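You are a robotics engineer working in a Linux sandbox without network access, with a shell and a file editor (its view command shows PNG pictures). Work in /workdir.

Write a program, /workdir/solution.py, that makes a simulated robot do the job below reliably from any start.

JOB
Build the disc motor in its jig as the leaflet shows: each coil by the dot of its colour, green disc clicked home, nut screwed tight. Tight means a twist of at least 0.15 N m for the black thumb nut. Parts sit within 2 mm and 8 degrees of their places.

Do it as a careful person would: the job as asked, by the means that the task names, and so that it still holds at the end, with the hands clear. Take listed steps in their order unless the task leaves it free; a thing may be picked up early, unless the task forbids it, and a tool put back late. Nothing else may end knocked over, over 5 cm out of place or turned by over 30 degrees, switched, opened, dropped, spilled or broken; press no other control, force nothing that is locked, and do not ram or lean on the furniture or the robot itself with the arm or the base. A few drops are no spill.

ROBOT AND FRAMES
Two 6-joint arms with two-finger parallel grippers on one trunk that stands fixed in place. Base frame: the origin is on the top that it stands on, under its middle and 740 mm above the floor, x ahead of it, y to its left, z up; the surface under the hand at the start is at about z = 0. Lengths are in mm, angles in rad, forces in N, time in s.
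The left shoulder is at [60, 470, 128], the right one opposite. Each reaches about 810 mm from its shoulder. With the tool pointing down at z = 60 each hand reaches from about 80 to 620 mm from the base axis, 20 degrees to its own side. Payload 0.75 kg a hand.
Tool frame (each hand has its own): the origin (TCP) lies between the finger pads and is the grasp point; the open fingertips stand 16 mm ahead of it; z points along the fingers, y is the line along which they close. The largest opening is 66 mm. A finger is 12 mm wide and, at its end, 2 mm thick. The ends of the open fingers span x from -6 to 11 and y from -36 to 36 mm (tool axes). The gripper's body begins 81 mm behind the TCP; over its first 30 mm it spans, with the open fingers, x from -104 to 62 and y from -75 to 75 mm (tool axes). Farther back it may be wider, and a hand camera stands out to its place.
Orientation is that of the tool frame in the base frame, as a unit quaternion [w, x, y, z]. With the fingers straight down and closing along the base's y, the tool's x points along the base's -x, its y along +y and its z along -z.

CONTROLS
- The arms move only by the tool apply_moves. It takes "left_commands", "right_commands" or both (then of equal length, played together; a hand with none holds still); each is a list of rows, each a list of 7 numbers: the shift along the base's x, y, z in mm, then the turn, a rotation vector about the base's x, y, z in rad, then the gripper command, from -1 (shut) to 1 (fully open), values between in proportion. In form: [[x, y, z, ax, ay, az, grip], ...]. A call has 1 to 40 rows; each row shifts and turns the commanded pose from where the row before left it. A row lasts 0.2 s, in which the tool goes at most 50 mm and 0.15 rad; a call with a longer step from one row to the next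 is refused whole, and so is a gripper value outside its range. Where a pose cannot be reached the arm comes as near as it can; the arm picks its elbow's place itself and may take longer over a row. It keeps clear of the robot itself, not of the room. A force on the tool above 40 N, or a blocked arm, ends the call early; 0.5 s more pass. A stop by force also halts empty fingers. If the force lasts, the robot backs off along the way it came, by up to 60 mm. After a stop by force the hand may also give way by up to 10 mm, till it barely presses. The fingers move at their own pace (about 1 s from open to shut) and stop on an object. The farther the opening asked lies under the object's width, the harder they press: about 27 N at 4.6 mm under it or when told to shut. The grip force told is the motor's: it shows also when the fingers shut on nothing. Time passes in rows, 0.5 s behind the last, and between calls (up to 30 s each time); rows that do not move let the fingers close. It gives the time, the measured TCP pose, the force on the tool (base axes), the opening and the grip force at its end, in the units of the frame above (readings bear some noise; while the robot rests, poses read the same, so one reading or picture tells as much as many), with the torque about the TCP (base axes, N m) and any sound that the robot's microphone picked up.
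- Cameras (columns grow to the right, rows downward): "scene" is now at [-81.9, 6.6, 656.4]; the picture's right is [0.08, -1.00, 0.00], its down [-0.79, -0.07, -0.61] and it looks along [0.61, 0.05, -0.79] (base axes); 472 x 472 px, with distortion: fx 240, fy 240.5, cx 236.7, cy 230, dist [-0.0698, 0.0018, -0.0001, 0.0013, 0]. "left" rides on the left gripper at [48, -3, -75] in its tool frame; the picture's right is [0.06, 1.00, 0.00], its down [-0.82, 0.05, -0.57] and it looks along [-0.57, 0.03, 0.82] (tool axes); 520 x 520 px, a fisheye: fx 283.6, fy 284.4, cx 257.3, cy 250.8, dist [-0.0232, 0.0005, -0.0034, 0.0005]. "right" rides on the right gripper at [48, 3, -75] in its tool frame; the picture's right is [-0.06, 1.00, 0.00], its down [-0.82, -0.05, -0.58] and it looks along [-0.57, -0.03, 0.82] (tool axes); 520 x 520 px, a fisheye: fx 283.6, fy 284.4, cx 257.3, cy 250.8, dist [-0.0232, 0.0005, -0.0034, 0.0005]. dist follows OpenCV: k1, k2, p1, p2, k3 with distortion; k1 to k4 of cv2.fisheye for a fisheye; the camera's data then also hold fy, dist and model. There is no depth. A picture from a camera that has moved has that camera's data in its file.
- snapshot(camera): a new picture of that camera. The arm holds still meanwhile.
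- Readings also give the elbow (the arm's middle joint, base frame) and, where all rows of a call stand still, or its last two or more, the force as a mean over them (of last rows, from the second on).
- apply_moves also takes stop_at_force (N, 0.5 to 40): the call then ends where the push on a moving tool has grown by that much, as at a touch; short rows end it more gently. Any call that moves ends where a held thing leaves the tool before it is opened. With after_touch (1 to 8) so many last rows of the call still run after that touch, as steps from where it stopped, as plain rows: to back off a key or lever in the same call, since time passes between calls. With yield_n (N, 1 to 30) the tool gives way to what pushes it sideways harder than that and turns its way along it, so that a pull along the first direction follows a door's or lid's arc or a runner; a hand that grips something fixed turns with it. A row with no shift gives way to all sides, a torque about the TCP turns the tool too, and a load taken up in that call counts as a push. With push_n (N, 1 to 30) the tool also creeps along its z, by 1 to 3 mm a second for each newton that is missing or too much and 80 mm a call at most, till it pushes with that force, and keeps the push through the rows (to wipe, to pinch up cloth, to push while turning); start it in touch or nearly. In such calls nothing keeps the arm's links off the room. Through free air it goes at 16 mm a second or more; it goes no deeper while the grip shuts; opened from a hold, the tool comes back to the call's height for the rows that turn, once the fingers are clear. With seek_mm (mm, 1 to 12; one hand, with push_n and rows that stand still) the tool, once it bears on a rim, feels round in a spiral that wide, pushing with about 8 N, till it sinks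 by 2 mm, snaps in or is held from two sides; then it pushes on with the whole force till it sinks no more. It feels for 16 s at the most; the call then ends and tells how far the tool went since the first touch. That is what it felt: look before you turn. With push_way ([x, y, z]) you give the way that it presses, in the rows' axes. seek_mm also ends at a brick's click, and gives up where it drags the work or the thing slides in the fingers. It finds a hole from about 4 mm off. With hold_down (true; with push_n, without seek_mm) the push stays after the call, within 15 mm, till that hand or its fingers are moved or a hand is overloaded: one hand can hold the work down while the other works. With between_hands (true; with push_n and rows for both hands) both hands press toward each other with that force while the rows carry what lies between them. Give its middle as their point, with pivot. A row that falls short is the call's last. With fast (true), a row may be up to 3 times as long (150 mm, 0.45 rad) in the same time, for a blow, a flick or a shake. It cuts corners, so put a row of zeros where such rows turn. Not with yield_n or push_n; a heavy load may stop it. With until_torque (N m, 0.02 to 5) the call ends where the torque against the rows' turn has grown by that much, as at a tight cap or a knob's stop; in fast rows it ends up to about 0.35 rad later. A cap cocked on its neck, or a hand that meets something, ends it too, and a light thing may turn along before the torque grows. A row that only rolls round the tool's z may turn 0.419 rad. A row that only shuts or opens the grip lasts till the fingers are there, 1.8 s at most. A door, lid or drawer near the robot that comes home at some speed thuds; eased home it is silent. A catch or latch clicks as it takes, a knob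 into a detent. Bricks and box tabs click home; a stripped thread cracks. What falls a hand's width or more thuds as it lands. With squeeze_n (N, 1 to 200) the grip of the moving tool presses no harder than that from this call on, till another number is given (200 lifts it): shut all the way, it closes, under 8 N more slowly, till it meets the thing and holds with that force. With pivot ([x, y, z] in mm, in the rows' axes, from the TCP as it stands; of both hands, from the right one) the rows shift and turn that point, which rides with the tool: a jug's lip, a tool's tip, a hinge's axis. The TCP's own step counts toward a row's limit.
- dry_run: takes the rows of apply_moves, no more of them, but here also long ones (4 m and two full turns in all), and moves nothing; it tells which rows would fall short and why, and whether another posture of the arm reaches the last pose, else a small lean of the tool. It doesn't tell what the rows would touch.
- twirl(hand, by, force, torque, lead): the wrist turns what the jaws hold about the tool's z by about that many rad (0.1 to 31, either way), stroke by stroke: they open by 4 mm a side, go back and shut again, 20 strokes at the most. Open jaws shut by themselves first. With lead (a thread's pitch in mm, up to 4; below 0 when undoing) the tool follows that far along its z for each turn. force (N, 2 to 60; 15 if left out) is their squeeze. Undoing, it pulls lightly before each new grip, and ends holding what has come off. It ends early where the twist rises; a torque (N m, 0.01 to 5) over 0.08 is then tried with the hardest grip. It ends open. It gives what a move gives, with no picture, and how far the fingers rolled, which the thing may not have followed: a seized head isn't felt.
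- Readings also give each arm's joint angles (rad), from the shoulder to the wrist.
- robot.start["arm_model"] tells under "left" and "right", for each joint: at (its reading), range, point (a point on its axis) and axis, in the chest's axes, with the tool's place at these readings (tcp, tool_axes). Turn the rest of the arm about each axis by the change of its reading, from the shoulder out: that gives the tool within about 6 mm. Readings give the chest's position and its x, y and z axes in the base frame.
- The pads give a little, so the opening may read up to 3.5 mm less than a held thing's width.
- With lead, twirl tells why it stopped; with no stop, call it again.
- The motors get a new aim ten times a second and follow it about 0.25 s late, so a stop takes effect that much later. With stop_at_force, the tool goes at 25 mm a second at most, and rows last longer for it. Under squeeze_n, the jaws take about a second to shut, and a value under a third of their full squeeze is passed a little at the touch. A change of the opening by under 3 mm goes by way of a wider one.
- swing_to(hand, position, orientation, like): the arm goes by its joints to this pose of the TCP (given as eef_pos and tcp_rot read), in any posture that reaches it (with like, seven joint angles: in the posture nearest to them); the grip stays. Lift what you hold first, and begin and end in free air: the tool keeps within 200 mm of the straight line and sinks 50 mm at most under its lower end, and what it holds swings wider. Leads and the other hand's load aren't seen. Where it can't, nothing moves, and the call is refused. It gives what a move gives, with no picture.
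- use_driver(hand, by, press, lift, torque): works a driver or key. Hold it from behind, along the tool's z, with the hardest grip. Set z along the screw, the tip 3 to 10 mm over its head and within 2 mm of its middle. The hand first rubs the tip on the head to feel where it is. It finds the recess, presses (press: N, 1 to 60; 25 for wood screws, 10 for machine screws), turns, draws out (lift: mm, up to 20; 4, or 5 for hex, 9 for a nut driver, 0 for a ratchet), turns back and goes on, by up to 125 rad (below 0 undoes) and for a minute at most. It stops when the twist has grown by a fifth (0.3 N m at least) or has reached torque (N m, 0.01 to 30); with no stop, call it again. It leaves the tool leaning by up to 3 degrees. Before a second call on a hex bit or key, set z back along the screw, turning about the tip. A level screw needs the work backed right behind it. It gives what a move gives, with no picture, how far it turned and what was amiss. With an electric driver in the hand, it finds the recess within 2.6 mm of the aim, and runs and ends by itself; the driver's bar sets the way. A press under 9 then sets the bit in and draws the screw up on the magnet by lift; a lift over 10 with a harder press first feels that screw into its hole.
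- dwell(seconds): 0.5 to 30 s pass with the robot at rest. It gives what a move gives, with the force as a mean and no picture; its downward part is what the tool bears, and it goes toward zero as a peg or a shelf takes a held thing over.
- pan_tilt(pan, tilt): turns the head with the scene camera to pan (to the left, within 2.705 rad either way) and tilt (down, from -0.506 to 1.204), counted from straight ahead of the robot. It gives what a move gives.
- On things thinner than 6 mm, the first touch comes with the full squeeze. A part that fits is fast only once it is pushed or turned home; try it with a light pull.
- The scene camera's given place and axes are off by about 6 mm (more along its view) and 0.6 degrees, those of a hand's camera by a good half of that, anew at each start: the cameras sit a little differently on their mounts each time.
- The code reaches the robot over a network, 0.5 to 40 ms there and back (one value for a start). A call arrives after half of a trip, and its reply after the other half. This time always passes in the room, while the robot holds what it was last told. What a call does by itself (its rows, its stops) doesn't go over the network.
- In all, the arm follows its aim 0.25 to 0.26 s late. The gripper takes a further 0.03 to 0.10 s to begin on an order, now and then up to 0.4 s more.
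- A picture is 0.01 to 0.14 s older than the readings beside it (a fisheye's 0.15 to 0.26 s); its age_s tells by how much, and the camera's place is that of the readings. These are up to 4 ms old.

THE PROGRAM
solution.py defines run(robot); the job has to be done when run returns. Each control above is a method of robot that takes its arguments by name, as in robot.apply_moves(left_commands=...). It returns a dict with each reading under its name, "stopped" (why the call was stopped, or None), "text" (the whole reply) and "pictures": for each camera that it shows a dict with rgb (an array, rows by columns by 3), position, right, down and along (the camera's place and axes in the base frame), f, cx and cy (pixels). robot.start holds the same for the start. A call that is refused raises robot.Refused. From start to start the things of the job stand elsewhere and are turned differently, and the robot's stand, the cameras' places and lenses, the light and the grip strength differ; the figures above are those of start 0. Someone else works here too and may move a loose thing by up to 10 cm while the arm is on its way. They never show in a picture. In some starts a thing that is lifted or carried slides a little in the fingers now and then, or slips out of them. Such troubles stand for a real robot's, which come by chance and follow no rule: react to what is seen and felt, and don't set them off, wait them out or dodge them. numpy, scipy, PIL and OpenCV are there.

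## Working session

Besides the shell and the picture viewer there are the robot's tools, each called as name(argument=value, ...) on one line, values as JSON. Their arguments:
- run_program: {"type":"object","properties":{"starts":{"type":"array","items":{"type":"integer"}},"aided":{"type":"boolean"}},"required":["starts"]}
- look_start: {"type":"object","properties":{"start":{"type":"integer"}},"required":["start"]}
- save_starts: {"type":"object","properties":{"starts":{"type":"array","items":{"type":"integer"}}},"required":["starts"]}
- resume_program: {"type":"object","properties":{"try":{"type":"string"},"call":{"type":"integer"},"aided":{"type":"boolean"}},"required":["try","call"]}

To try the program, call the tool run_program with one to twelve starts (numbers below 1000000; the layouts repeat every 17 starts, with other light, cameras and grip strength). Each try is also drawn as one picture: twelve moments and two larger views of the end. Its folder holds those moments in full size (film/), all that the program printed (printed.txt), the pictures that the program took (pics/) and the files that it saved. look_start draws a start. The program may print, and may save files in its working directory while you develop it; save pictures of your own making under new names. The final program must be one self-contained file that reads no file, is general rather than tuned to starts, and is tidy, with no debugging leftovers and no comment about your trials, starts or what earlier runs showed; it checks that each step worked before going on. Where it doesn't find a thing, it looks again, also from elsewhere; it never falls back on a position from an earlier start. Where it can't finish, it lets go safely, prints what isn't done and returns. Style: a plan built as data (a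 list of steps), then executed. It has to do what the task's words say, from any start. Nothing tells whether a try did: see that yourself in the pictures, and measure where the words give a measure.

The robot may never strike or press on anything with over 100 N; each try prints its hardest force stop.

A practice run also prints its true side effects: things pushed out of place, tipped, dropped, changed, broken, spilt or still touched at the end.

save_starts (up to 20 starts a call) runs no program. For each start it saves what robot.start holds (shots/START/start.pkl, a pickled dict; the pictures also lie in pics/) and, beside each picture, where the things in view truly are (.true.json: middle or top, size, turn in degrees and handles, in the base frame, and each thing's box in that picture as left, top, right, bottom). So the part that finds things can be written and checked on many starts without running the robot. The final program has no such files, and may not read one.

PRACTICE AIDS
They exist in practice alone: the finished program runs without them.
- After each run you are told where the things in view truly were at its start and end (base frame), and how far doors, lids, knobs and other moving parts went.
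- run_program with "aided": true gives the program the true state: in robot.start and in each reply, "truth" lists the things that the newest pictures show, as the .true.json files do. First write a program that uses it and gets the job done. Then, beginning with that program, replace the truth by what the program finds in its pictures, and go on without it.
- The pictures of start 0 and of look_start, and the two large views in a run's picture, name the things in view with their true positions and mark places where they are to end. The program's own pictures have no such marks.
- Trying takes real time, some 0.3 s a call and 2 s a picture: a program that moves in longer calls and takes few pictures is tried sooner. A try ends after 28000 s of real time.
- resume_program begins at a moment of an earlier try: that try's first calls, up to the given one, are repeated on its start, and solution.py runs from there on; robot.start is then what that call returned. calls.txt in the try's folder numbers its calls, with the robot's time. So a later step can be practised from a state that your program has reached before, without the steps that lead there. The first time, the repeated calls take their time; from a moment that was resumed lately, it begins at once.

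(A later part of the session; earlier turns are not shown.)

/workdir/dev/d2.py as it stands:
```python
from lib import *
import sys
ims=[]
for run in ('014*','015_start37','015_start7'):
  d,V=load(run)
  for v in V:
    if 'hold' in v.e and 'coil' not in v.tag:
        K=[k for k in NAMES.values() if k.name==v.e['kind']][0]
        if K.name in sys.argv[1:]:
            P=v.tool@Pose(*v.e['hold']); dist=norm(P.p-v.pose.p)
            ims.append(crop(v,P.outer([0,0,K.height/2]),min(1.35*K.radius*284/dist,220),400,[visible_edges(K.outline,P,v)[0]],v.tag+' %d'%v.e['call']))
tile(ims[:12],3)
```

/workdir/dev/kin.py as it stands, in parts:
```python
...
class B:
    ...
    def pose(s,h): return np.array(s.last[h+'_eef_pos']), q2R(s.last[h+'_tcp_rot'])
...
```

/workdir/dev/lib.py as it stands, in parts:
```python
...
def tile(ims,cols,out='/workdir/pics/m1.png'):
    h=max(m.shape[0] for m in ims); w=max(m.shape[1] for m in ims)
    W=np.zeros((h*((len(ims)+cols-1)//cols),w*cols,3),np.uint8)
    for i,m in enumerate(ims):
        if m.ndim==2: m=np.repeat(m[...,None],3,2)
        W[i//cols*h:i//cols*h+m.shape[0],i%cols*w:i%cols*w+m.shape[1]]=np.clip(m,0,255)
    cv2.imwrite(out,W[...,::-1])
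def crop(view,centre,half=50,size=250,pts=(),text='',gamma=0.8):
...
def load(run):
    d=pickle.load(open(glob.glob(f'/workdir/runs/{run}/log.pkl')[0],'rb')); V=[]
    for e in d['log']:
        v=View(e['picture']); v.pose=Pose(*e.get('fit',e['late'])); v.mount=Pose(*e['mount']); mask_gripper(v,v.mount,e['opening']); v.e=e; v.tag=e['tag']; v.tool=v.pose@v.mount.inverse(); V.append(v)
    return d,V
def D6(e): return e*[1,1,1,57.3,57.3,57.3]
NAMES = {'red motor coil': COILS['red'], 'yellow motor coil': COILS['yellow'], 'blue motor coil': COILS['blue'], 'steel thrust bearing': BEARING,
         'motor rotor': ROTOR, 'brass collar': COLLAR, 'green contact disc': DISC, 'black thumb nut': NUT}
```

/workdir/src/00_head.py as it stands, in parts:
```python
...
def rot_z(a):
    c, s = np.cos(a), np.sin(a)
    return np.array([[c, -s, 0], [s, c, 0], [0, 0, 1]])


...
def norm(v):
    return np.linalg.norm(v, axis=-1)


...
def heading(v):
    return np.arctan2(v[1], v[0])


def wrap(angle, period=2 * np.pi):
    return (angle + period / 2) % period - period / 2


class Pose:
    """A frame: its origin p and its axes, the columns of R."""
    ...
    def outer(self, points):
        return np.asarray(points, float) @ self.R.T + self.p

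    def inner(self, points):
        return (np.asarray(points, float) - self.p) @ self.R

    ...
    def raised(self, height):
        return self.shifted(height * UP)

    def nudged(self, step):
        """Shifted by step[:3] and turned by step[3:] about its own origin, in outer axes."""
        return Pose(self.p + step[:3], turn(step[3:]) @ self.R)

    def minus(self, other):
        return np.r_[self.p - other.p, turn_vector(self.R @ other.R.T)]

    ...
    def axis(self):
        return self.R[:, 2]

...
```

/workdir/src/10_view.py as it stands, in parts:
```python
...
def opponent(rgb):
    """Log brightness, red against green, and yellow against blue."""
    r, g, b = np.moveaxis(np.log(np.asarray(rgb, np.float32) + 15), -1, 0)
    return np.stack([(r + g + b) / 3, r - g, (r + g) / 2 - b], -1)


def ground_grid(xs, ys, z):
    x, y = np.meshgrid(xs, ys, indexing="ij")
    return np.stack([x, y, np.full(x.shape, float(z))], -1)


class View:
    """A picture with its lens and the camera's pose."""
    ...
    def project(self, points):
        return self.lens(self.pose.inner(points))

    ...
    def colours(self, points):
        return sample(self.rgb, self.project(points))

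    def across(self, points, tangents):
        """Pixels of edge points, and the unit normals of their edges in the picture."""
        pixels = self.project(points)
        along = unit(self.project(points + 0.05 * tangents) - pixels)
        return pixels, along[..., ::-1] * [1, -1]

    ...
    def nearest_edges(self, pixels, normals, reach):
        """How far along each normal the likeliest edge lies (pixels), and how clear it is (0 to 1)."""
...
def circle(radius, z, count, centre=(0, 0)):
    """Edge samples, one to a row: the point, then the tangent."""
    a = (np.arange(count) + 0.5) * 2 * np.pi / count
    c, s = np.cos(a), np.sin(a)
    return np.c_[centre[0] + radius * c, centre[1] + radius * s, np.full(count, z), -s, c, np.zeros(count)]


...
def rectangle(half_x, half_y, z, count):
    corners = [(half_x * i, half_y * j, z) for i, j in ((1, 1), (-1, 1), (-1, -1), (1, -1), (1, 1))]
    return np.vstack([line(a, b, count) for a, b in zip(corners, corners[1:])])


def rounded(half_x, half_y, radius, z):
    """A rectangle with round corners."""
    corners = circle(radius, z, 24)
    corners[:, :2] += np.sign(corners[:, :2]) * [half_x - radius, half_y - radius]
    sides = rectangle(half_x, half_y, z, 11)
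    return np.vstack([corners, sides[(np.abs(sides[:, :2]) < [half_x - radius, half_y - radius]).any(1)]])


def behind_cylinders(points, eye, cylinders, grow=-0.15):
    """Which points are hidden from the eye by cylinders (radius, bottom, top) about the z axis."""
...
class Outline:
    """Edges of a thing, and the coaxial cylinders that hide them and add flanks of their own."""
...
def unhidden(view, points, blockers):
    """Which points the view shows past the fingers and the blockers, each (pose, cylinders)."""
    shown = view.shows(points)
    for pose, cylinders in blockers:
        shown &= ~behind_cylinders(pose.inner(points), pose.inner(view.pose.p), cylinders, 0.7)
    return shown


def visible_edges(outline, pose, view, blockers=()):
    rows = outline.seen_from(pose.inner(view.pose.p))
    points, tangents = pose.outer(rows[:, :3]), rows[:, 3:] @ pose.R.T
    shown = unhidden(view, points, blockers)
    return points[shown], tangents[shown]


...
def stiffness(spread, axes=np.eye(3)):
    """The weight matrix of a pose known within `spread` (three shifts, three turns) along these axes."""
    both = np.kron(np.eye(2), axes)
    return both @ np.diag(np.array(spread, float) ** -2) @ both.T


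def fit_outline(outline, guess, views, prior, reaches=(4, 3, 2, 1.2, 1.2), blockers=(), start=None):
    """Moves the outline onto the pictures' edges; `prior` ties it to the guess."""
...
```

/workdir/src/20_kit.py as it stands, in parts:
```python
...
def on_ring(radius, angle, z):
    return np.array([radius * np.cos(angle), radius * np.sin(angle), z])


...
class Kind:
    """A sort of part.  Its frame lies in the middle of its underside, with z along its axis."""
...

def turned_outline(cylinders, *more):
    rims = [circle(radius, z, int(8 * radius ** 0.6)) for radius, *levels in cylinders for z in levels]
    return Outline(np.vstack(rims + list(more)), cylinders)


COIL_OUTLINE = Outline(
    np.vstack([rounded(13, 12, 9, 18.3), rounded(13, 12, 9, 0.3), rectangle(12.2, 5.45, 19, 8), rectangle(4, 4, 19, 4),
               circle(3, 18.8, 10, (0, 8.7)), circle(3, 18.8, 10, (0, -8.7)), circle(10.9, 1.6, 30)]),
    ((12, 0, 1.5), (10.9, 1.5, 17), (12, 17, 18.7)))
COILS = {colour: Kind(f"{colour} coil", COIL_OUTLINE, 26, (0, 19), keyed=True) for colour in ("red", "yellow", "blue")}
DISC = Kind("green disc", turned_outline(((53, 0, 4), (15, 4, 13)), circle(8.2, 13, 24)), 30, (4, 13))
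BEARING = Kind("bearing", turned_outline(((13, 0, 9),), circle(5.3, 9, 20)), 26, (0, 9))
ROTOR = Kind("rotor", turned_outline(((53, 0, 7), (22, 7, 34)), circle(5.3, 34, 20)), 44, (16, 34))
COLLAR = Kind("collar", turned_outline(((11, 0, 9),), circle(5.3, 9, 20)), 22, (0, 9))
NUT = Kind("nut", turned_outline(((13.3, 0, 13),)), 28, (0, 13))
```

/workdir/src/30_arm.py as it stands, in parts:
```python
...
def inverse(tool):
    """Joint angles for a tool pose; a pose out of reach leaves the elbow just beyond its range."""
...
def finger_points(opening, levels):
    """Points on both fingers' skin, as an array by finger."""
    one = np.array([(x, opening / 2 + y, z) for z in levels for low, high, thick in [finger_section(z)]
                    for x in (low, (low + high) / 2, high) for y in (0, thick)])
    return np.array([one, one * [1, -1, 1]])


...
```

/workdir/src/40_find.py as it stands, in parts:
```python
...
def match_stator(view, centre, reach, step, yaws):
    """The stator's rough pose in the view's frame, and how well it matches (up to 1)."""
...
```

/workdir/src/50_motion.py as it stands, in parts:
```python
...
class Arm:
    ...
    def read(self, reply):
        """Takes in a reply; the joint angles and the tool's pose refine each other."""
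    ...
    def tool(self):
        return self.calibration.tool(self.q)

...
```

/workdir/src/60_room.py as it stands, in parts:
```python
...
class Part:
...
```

View /workdir/pics/m1.png

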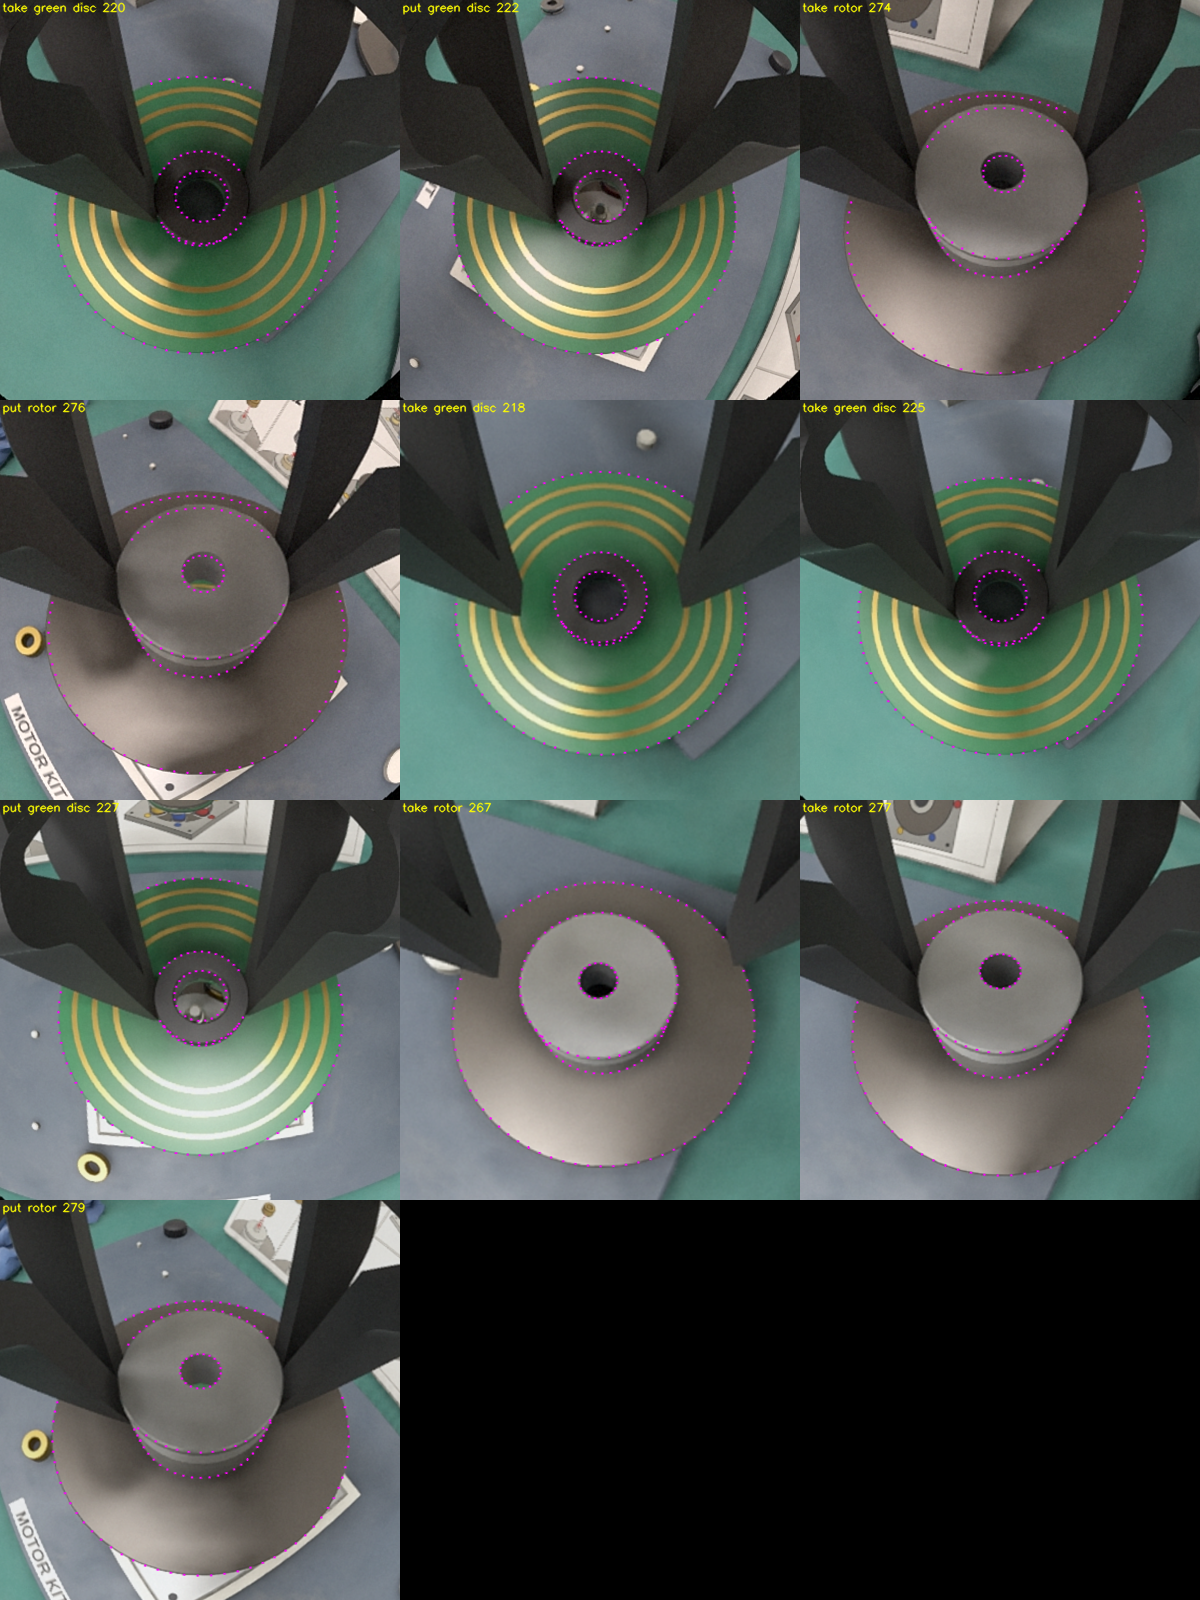

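```bash
cd /workdir/dev && cat > shape.py <<'EOF'
from lib import *
def joint_fit(make, p0, sp, data, iters=(4,3,2,2,1.5,1.2,1.2,1.2), names=None):
    """make(p)->Outline; data: list of dict(view, guess, prior, blockers)"""
    p=np.array(p0,float); sp=np.array(sp,float)
    for x in data: x['pose']=x.get('start',x['guess'])
    for reach in iters:
        O=make(p); Os=[make(p+1e-3*e) for e in np.eye(len(p))]
        H=np.diag(sp**-2); g=-(p-p0)/sp**2; back=[]
        for x in data:
            v,P=x['view'],x['pose']; eye=P.inner(v.pose.p)
            keep=~behind_cylinders(O.edges[:,:3],eye,O.cylinders); pts=P.outer(O.edges[:,:3]); keep&=unhidden(v,pts,x['blockers'])
            if keep.sum()<15: back.append(None); continue
            pts=pts[keep]; pix,nrm=v.across(pts,O.edges[keep,3:]@P.R.T); off,clear=v.nearest_edges(pix,nrm,reach)
            sl=((v.project(pts+0.01*np.eye(3)[:,None])-pix)*nrm).sum(-1).T/0.01
            A=np.c_[sl,np.cross(pts-P.p,sl)]; B=np.array([((P.outer(o.edges[keep,:3])-pts)*sl).sum(1)/1e-3 for o in Os]).T
            w=clear/(1+(off/(0.5*reach))**2)**2/(0.4*reach)**2
            Haa=A.T@(w[:,None]*A)+x['prior']; ga=A.T@(w*off)-x['prior']@P.minus(x['guess']); Hab=A.T@(w[:,None]*B)
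            S=np.linalg.solve(Haa,np.c_[Hab,ga]); H+=B.T@(w[:,None]*B)-Hab.T@S[:,:-1]; g+=B.T@(w*off)-Hab.T@S[:,-1]; back.append(S)
            x['sup']=np.full(len(keep),np.nan); x['sup'][keep]=clear*np.exp(-0.5*(off/0.7)**2)
        dp=np.linalg.solve(H,g); p=p+dp
        for x,S in zip(data,back):
            if S is not None: x['pose']=x['pose'].nudged(S[:,-1]-S[:,:-1]@dp)
    sd=np.sqrt(np.diag(np.linalg.inv(H)))
    print(' '.join(f'{n}={a:.2f}({s:.2f})' for n,a,s in zip(names,p,sd)))
    return p
def done_views(runs):
    for run in runs:
        d,V=load(run)
        for v in V:
            if v.tag.startswith(('done','put')) and v.e['truth']:
                T=v.e['truth']; S=[t for t in T if t['name']=='motor stator']
                if not S: continue
                S=np.array(S[0]['centre'])*[1,1,0]
                v.parts=[Part(NAMES[t['name']],Pose((*(t['centre']-S)[:2],t['foot_top_z'][0]),rot_z(t['yaw']*DEG))) for t in T if t['name'] in NAMES]
                v.run=run
                yield v
EOF
cat > d3.py <<'EOF'
from shape import *
data=[]
for v in done_views(('013*','014*','015_start37','015_start7','015_start15')):
    if 'coil' not in v.tag: continue
    bl=[(p.pose,p.kind.outline.cylinders) for p in v.parts]
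    f=fit_outline(STATOR,Pose(),[v],stiffness(3*[4]+3*[0.03]),(4,3,2,1.2,1.2),bl)
    if f.count<90 or f.support<0.55: continue
    v.pose=f.pose.inverse()@v.pose
    for p in v.parts:
        if p.kind.keyed and abs(p.pose.p[2]-25)<1 and abs(norm(p.pose.p[:2])-40)<2:
            a=min((a for _,a in POSTS),key=lambda a:abs(wrap(a-heading(p.pose.p))))
            data.append(dict(view=v,guess=Pose(on_ring(40,a,25),rot_z(a)),prior=stiffness([.3,.3,.05,.003,.003,.03]),blockers=[(Pose(),SHAFT)]+[(o.pose,o.kind.outline.cylinders) for o in v.parts if o is not p],a=a))
n=len(data); print(n)
for run in ('014*','015_start37','015_start7','015_start15'):
    d,V=load(run)
    for v in V:
        if 'hold' in v.e and 'coil' in v.tag and v.e['opening']<27:
            data.append(dict(view=v,guess=v.tool@Pose(*v.e['hold']),prior=stiffness([3,3,3,.01,.01,.03]),blockers=[(Pose(),SHAFT)]))
names='hx hy r zt zb sx sy sz h hz dr dy dz tx ty tr tz'.split()
def make(p):
    hx,hy,r,zt,zb,sx,sy,sz,h,hz,dr,dy,dz,tx,ty,tr,tz=p
    def rd(a,b,c,z,ref):
        C=circle(c,z,24); C[:,:2]+=np.sign(C[:,:2])*[a-c,b-c]; s=rectangle(a,b,z,11); return np.vstack([C,s[[4,5,6,15,16,17,26,27,28,37,38,39]]])
    return Outline(np.vstack([rd(hx,hy,r,zt,0),rd(hx,hy,r,zb,0),rectangle(sx,sy,sz,8),rectangle(h,h,hz,4),circle(dr,dz,10,(0,dy)),circle(dr,dz,10,(0,-dy)),rd(tx,ty,tr,tz,0)]),((11.6,0.5,1.5),(10.5,1.5,17),(11.6,17,17.8)))
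p=joint_fit(make,[13,12,9,18.3,.3,12.2,5.45,19,4,19,3,8.7,18.8,11.8,10.8,8,3],17*[1],data,names=names)
E=np.array([D6(x['pose'].minus(x['guess'])) for x in data[:n]]); print(E.mean(0),E.std(0)); print('radial',np.mean([norm(x['pose'].p[:2]) for x in data[:n]]))
E=np.array([D6((x['view'].tool.inverse()@x['pose']).minus(x['view'].tool.inverse()@x['guess'])) for x in data[n:]]); print(E.mean(0),E.std(0))
sup=np.nanmean([x['sup'] for x in data[n:] if 'sup' in x],0); print([round(np.nanmean(s),2) for s in np.split(sup,[36,72,104,120,140])])
O=make(p)
tile([crop(x['view'],x['pose'].outer([0,0,9]),60,400,[visible_edges(O,x['pose'],x['view'],x['blockers'])[0]]) for x in data[n:][::5]+data[:n][::25]][:12],3)
EOF
python d3.py
```

```text
120
hx=13.10(0.01) hy=12.01(0.01) r=9.09(0.03) zt=18.18(0.04) zb=1.04(0.05) sx=11.88(0.01) sy=5.34(0.01) sz=18.96(0.04) h=4.01(0.01) hz=19.02(0.04) dr=2.79(0.00) dy=8.61(0.01) dz=19.10(0.04) tx=12.86(0.03) ty=10.62(0.02) tr=9.42(0.09) tz=4.11(0.06)
[-0.05 -0.07 -0.   -0.01 -0.01  0.01] [0.24 0.23 0.01 0.05 0.04 0.37]
radial 40.07326222525251
[ 0.51  0.   -0.88  0.06 -0.38  0.09] [0.28 0.1  0.38 0.3  0.37 0.27]
[np.float64(0.6), np.float64(0.7), np.float64(0.86), np.float64(0.85), np.float64(0.9), np.float64(0.2)]/workdir/dev/d3.py:28: RuntimeWarning: Mean of empty slice
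  sup=np.nanmean([x['sup'] for x in data[n:] if 'sup' in x],0); print([round(np.nanmean(s),2) for s in np.split(sup,[36,72,104,120,140])])
```

View /workdir/pics/m1.png

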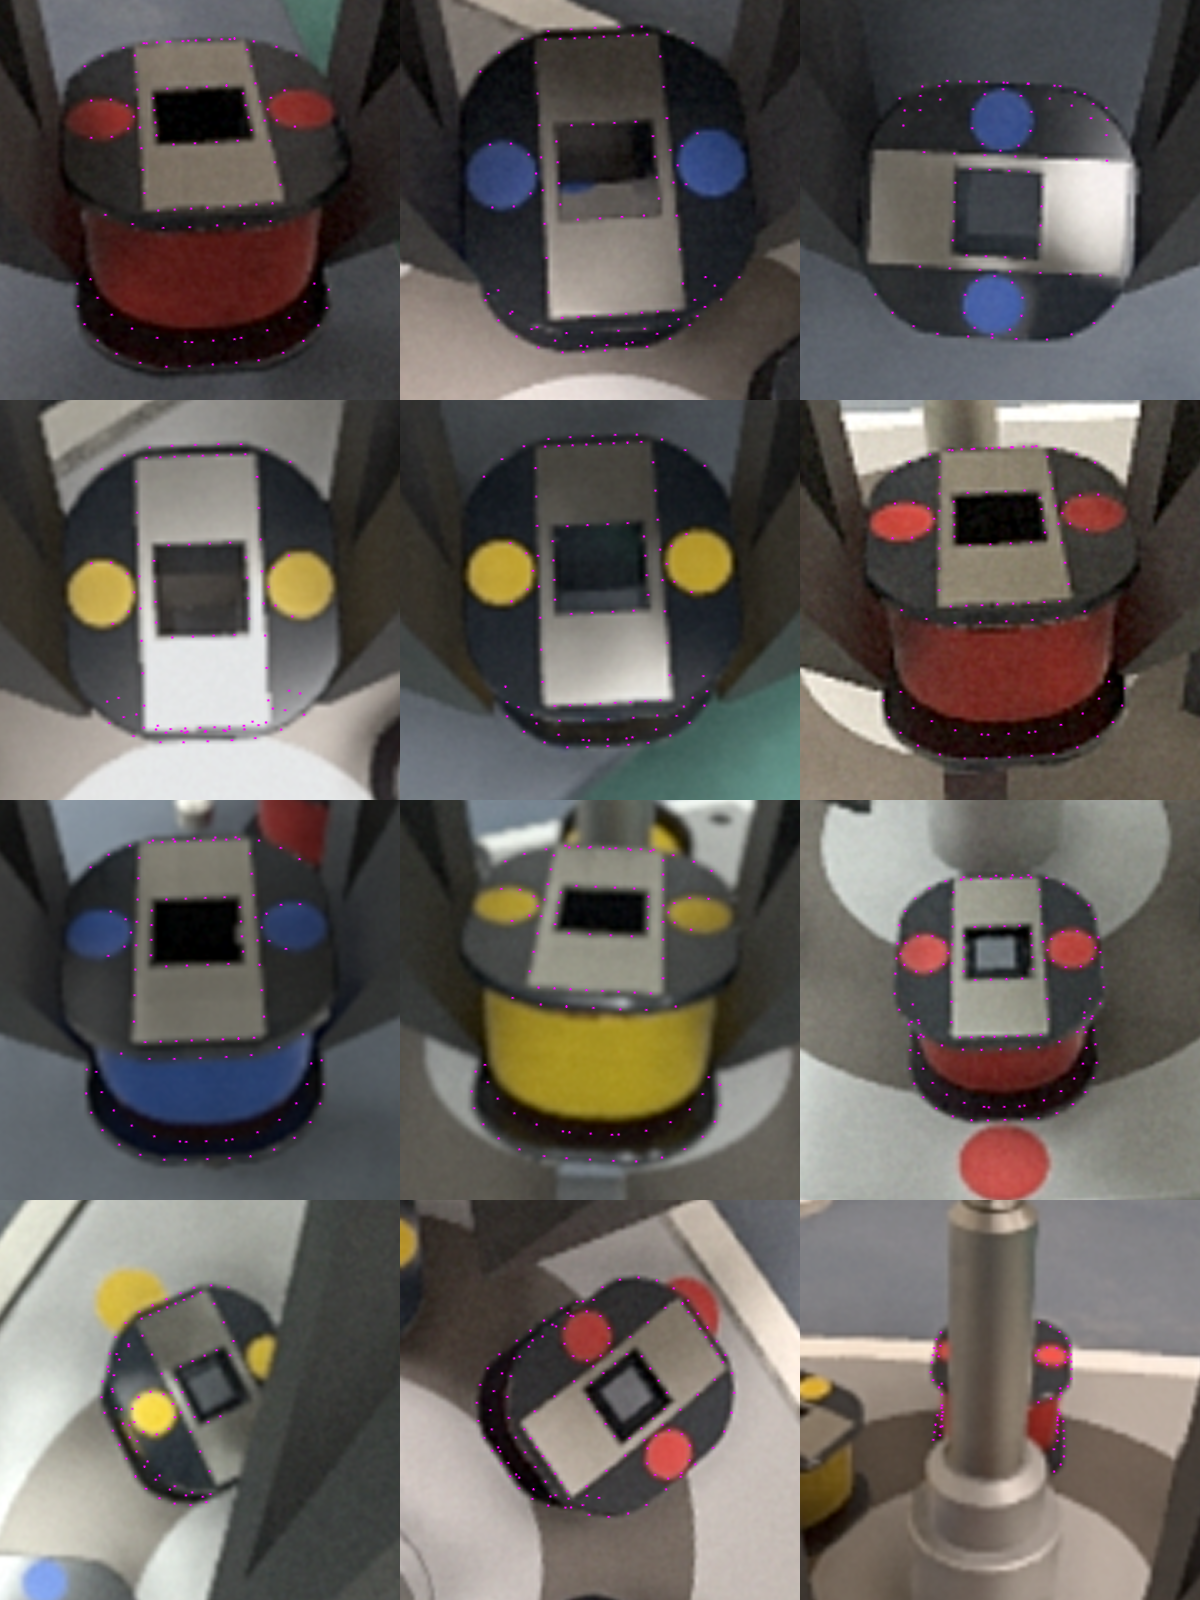

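```bash
cd /workdir/dev && sed -i 's/11.8,10.8,8,3\]/10.7,10.7,9.5,3.3]/' d3.py && python d3.py 2>/dev/null; cp ../pics/m1.png ../pics/m2.png; python d2.py bearing collar nut
```

```text
120
hx=13.11(0.01) hy=12.00(0.01) r=9.09(0.03) zt=18.19(0.04) zb=1.04(0.05) sx=11.87(0.01) sy=5.32(0.01) sz=18.98(0.04) h=4.00(0.01) hz=19.05(0.04) dr=2.79(0.00) dy=8.60(0.01) dz=19.12(0.04) tx=10.63(0.02) ty=10.65(0.02) tr=9.55(0.06) tz=4.09(0.06)
[-0.05 -0.07 -0.   -0.01 -0.02  0.02] [0.24 0.23 0.01 0.05 0.04 0.36]
radial 40.07858527699527
[ 0.74 -0.   -1.14  0.08 -0.23  0.1 ] [0.51 0.12 0.66 0.34 0.45 0.27]
[np.float64(0.62), np.float64(0.62), np.float64(0.86), np.float64(0.86), np.float64(0.92), np.float64(0.56)]
```

View /workdir/pics/m1.png

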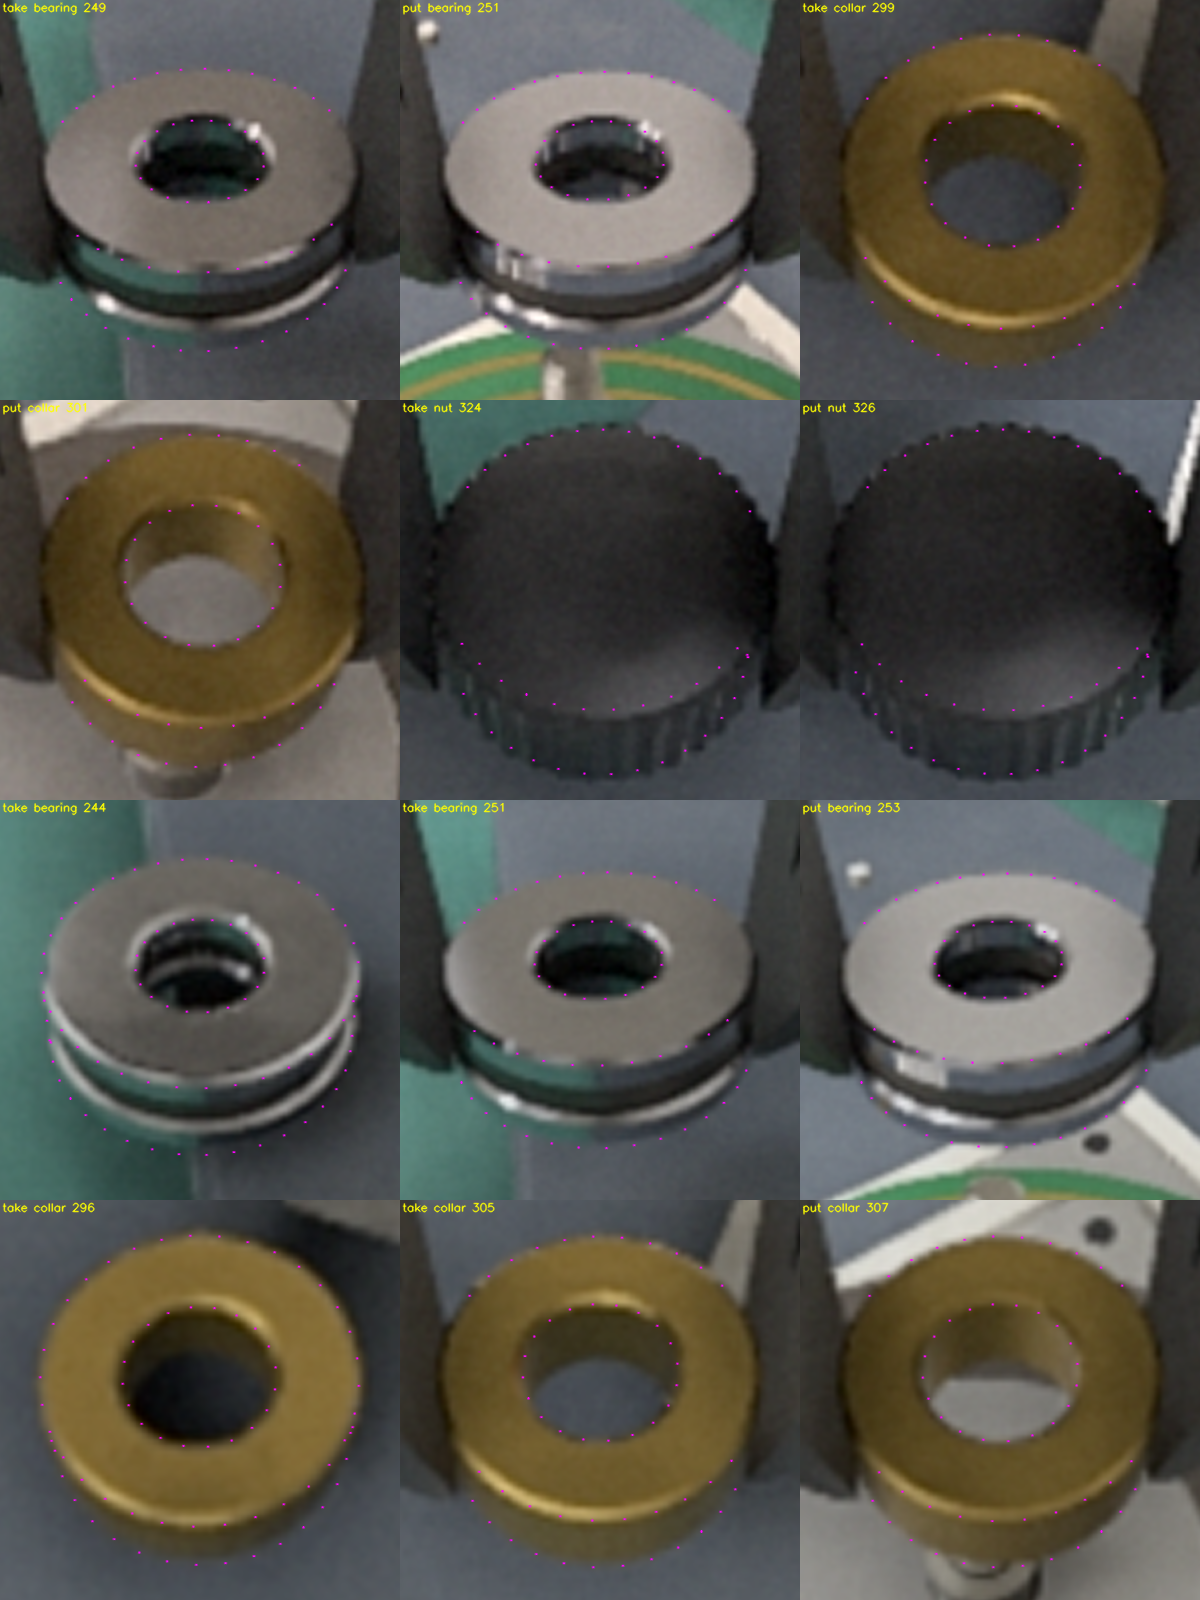

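```bash
cd /workdir/dev && cat > d4.py <<'EOF'
from shape import *
H=[]
for run in ('014*','015_start37','015_start7','015_start15'):
    d,V=load(run)
    H+=[v for v in V if 'hold' in v.e and 'coil' in v.tag and 22<v.e['opening']<27]
core=[rectangle(11.9,5.33,19,8),rectangle(4,4,19,4),circle(2.8,19.1,10,(0,8.6)),circle(2.8,19.1,10,(0,-8.6))]
cyl=((12,0,1.5),(10.8,1.5,17.3),(12,17.3,18.8))
var={'old':COIL_OUTLINE,'core':Outline(np.vstack(core)),'core+tape':Outline(np.vstack(core+[circle(10.8,4,30)]),cyl),
 'all':Outline(np.vstack(core+[circle(10.8,4,30),rounded(13.1,12,9,18.2),rounded(13.1,12,9,1)]),cyl),
 'all2':Outline(np.vstack(core+[circle(10.8,4,30),rounded(13,12,9,18.2),rounded(13,12,9,0.5)]),cyl),
 'all3':Outline(np.vstack(core+[circle(10.8,3.5,30),rounded(13,12,9,18.2),rounded(13,12,9,0.5)]),cyl)}
H.sort(key=lambda v:Pose(*v.e['hold']).axis[0])
print('slant',np.array([np.arcsin(Pose(*v.e['hold']).axis[0])/DEG for v in H[::2]]).round(0))
for k,O in var.items():
    Z=[];S=[];T=[]
    for v in H:
        g=v.tool@Pose(*v.e['hold']); f=fit_outline(O,g,[v],stiffness([3,3,3,.005,.01,.04],v.tool.R),(4,3,2,1.5,1.5),[(Pose(),SHAFT)])
        Z.append(f.pose.inner(v.tool.outer(finger_points(24,[TIP]).reshape(-1,3)))[:,2].min()); S.append(f.support)
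        f=fit_outline(O,g,[v],stiffness([3,3,3,.005,.2,.04],v.tool.R),(4,3,2,1.5,1.5),[(Pose(),SHAFT)]); T.append(f.pose.minus(g)[3:]@v.tool.R[:,1]/DEG)
    Z=np.array(Z); print(k,'z %.2f %.2f sup %.2f pitch %.2f %.2f'%(Z.mean(),Z.std(),np.mean(S),np.mean(T),np.std(T))); print('   ',Z[::2].round(1))
EOF
python d4.py
```

```text
slant [-35. -25. -24. -24. -23. -22. -12. -12. -11.  11.  12.  12.  12.  13.  19.  24.  24.  34.  36.]
old z 1.02 0.63 sup 0.69 pitch -0.12 0.70
    [1.7 1.1 0.6 1.6 1.5 1.7 1.2 2.3 1.8 1.1 0.4 1.1 1.  0.7 0.8 1.1 1.  0.5 1.7]
core z 0.17 0.53 sup 0.88 pitch -1.23 3.29
    [ 1.4  0.7  0.5  0.6  0.4  0.6  0.3  0.5 -0.1 -0.4 -0.4 -0.4  0.1 -0.3 -1.4 -0.2 -0.3  0.1  0.4]
core+tape z 0.00 0.42 sup 0.85 pitch -0.29 2.46
    [ 1.   0.4  0.4  0.4  0.1  0.2  0.1  0.  -0.3 -0.4 -0.3 -0.4  0.1 -0.4 -1.4 -0.2 -0.3  0.1  0.4]
all z 0.14 0.47 sup 0.77 pitch -0.36 0.83
    [ 1.7  0.4  0.1 -0.  -0.   0.7  0.1 -0.2 -0.4 -0.1 -0.2  0.   0.4 -0.  -0.5  0.1 -0.2 -0.   0.9]
all2 z -0.05 0.40 sup 0.78 pitch -0.29 0.86
    [ 0.8  0.5  0.4  0.1 -0.4 -0.   0.2 -0.1 -0.3 -0.2 -0.4 -0.2  0.3 -0.1 -0.7 -0.1 -0.4 -0.1  0.8]
all3 z 0.09 0.43 sup 0.77 pitch -0.38 0.77
    [ 1.1  0.6  0.4  0.3  0.2  0.1  0.3  0.1 -0.1 -0.2 -0.4 -0.2  0.3 -0.1 -0.7 -0.1 -0.4 -0.1  0.8]
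```

```bash
cd /workdir/dev && cat > d5.py <<'EOF'
from shape import *
A=[]
for run in ('013*','014*','015_start37','015_start7','015_start15'):
    d,V=load(run); A+=[v for v in V if 'hold' in v.e and 'kind' in v.e]
def gather(K,floor):
    data=[]
    for v in A:
        if v.e['kind']!=K.name: continue
        g=v.tool@Pose(*v.e['hold']); held=v.e['opening']<K.grip_width+1
        f=fit_outline(K.outline,g,[v],stiffness([3,3,3,.01,.01,.001]))
        if f.support<0.35: continue
        s=f.pose; sz=3
        if not held: g=Pose((*s.p[:2],15 if s.p[2]>7 else 0),np.eye(3)); sz=0.2
        elif floor is not None:
            z=s.inner(v.tool.outer(finger_points(24,[TIP]).reshape(-1,3)))[:,2].min(); g=s.raised(z-floor); sz=0.15
        data.append(dict(view=v,guess=g,start=s,prior=stiffness([5,5,sz,.005,.005,.001]),blockers=[(Pose(),SHAFT)],held=held))
    return data
ims=[]
def show(K,O,data):
    print('   ',K.name,[(int(x['held']),round(x['pose'].inner(x['view'].tool.outer(finger_points(24,[TIP]).reshape(-1,3)))[:,2].min() if x['held'] else x['pose'].p[2],1)) for x in data].__repr__().replace('np.float64',''))
    for x in data[-3:]:
        v=x['view']; P=x['pose']; ims.append(crop(v,P.outer([0,0,K.height/2]),min(1.25*K.radius*284/norm(P.p-v.pose.p),220),400,[visible_edges(O,P,v)[0]]))
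for K,p0 in ((BEARING,[12.8,8.8,0.3,5.4]),(COLLAR,[10.8,8.8,0.3,5.4]),(NUT,[13.3,13,0.3,1])):
    make=lambda p: Outline(np.vstack([circle(p[0],p[1],36),circle(p[0],p[2],36)]+([circle(p[3],p[1],20)] if K is not NUT else [])),((p[0],p[2],p[1]),))
    data=gather(K,0); p=joint_fit(make,p0,[1,1,1,1],data,names='r top bot hole'.split()); show(K,make(p),data)
make=lambda p: Outline(np.vstack([circle(p[0],p[1],80),circle(p[2],p[3],40),circle(p[2],p[1],40),circle(p[4],p[3],24)]+[circle(r,p[1],40) for r in p[5:]]),((p[0],0,p[1]),(p[2],p[1],p[3])))
data=gather(DISC,None); p=joint_fit(make,[53,4,15,13,8.2,29,31,37,39,45,47],11*[1],data,names='r plate hub top hole a b c d e f'.split()); show(DISC,make(p),data)
make=lambda p: Outline(np.vstack([circle(p[0],p[1],80),circle(p[2],p[3],40),circle(p[5],p[1],40),circle(p[4],p[3],24)]),((p[0],0,p[1]),(p[5],p[1],p[3]-3),(p[2],p[3]-3,p[3])))
data=gather(ROTOR,None); p=joint_fit(make,[53,7,22,34,5.3,22],6*[2],data,(6,5,4,3,2,2,1.5,1.2,1.2),names='r plate hub top hole foot'.split()); show(ROTOR,make(p),data)
tile(ims[6:],3)
EOF
python d5.py
```

```text
r=12.74(0.07) top=8.49(0.38) bot=0.02(0.45) hole=5.24(0.04)
    bearing [(1, (0.0)), (1, (-0.1)), (1, (0.1)), (1, (-0.0)), (0, (15.1)), (1, (0.1)), (1, (-0.0)), (0, (15.0)), (1, (0.1)), (1, (-0.1))]
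r=11.10(0.05) top=7.13(0.34) bot=-1.14(0.41) hole=5.37(0.03)
    collar [(1, (-0.0)), (1, (-0.0)), (0, (14.9)), (1, (-0.1)), (1, (-0.1)), (0, (14.6)), (1, (0.1)), (1, (0.1))]
r=13.00(0.09) top=13.00(0.54) bot=0.47(0.63) hole=1.00(1.00)
    nut [(1, (-0.0)), (1, (0.0)), (0, (15.0)), (1, (0.1)), (1, (0.1)), (0, (-0.1)), (1, (-0.2)), (1, (-0.1))]
r=52.31(0.27) plate=4.07(0.59) hub=14.94(0.08) top=13.08(0.54) hole=8.44(0.05) a=28.78(0.15) b=30.92(0.16) c=36.73(0.19) d=38.87(0.20) e=44.66(0.23) f=46.81(0.24)
    green disc [(1, (3.6)), (1, (4.5)), (1, (3.4)), (1, (3.3)), (0, (14.7)), (1, (3.2)), (1, (3.2)), (0, (15.3)), (1, (3.4)), (1, (3.5))]
r=52.65(0.56) plate=7.76(1.34) hub=21.98(0.23) top=33.60(1.08) hole=5.33(0.06) foot=22.01(0.23)
    rotor [(1, (11.4)), (1, (11.4)), (0, (15.5)), (1, (12.6)), (1, (12.4)), (0, (14.5)), (1, (10.8)), (1, (10.6))]
```

View /workdir/pics/m1.png

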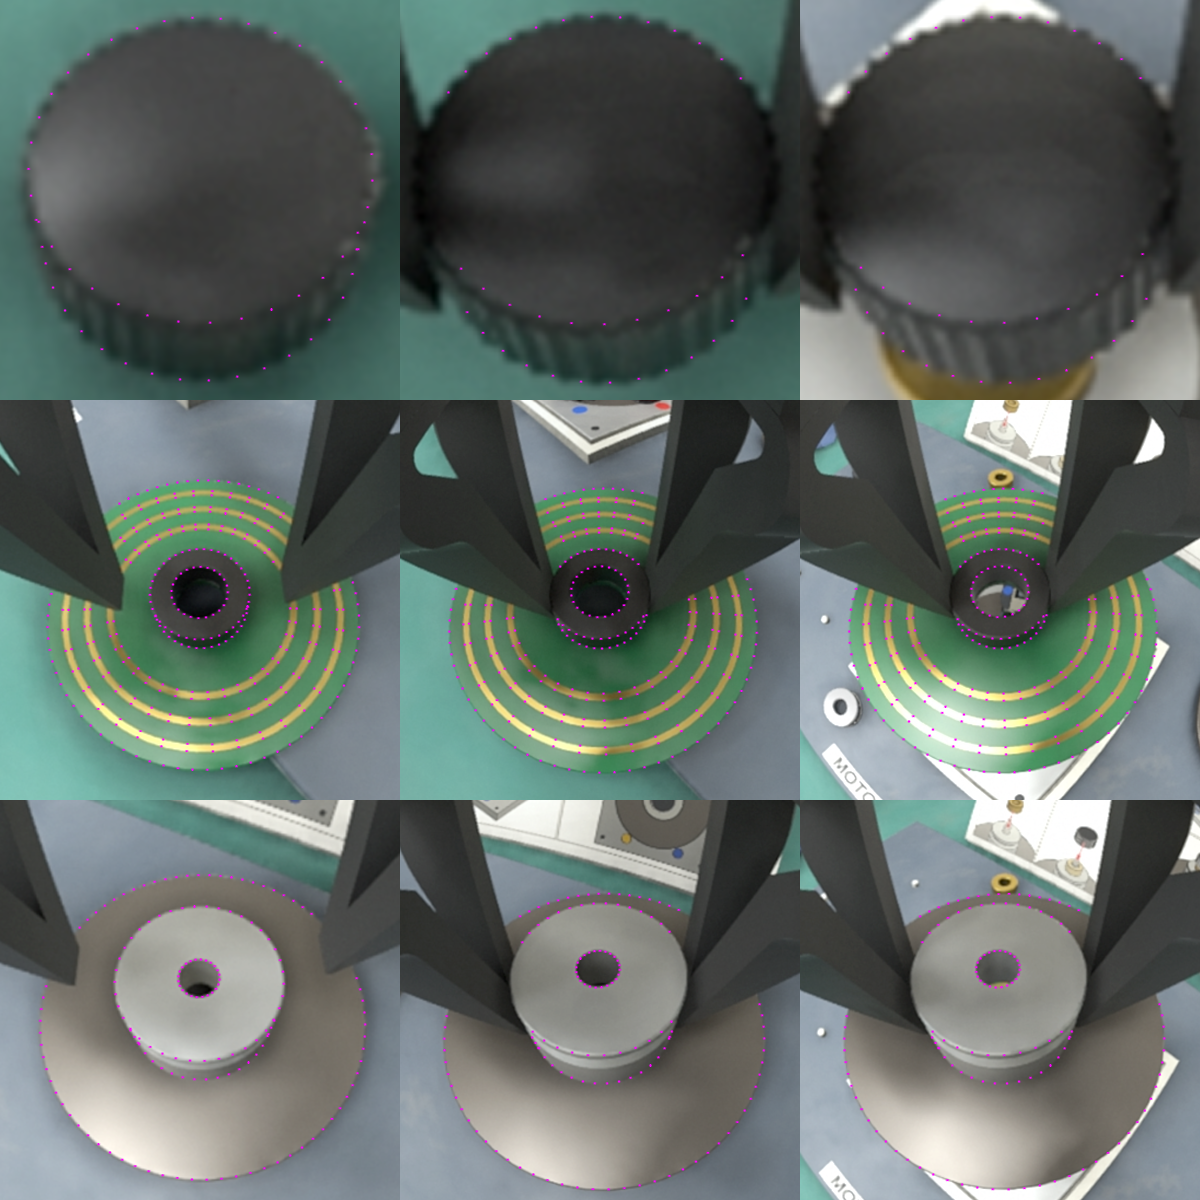

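```bash
cd /workdir && python - <<'EOF'
s=open('src/20_kit.py').read()
i=s.index('def turned_outline')
s=s[:i]+'''def turned_outline(cylinders, *more):
    rims = [circle(radius, z, int(8 * radius ** 0.6)) for radius, *levels in cylinders for z in levels]
    return Outline(np.vstack(rims + list(more)), cylinders)


def bore(radius, height):
    return np.vstack([circle(radius, z, 20) for z in (0, height)])


COIL_OUTLINE = Outline(
    np.vstack([rounded(13, 12, 9, 18.2), rounded(13, 12, 9, 0.5), circle(10.8, 4, 30), rectangle(4, 4, 0, 4),
               rectangle(4, 4, 19, 4), rectangle(11.9, 5.33, 19, 8), circle(2.8, 19.1, 10, (0, 8.6)),
               circle(2.8, 19.1, 10, (0, -8.6))]),
    ((12, 0, 1.5), (10.8, 1.5, 17.3), (12, 17.3, 18.8)))
DISC_TRACKS = np.vstack([circle(radius, 3.7, 24) for radius in (29, 31, 37, 39, 45, 47)])
COILS = {colour: Kind(f"{colour} coil", COIL_OUTLINE, 26, (0, 19), keyed=True) for colour in ("red", "yellow", "blue")}
DISC = Kind("green disc", turned_outline(((52.5, 0, 3.7), (15, 3.7, 12.8)), bore(8.5, 12.8), DISC_TRACKS), 30, (3.7, 13))
BEARING = Kind("bearing", turned_outline(((12.75, 0.2, 8.7),), bore(5.25, 8.7)), 26, (0, 9))
ROTOR = Kind("rotor", turned_outline(((52.6, 0, 8), (22, 8, 33.7)), bore(5.3, 33.7)), 44, (16, 34))
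COLLAR = Kind("collar", turned_outline(((10.9, 0.3, 8.7),), bore(5.3, 8.7)), 22, (0, 9))
NUT = Kind("nut", turned_outline(((13, 0.5, 13.1),)), 28, (0, 13))
'''
open('src/20_kit.py','w').write(s)
EOF
cd dev && cat > d6.py <<'EOF'
from lib import *
ims=[]
for s in (0,3,5,8,12,14):
    st=pickle.load(open(f'../shots/{s}/start.pkl','rb')); v=View(st['pictures']['scene'])
    board,_=match_stator(v,(350,0),200,3,np.arange(-12,12.1,3)*DEG); v.pose=board.inverse()@v.pose
    G=ground_grid(np.arange(250,-400,-2.5),np.arange(750,-750,-2.5),0); rgb=v.colours(G); o=opponent(rgb)
    ims+=[rgb,np.clip(128+400*o[...,1],0,255)]
    print(s,np.median(o[190:220,200:400].reshape(-1,3),0),np.median(o[50:150,200:400].reshape(-1,3),0))
tile(ims,2)
EOF
python d6.py
```

```text
0 [ 4.82 -0.42 -0.04] [ 4.77 -0.05 -0.01]
3 [ 4.79 -0.45 -0.12] [ 4.71 -0.08 -0.09]
5 [ 4.77 -0.4  -0.07] [ 4.67 -0.03 -0.04]
8 [ 4.7  -0.4  -0.11] [ 4.67 -0.04 -0.08]
12 [ 4.7  -0.48 -0.16] [ 4.62 -0.11 -0.13]
14 [ 4.93 -0.44 -0.16] [ 4.85 -0.07 -0.13]
```

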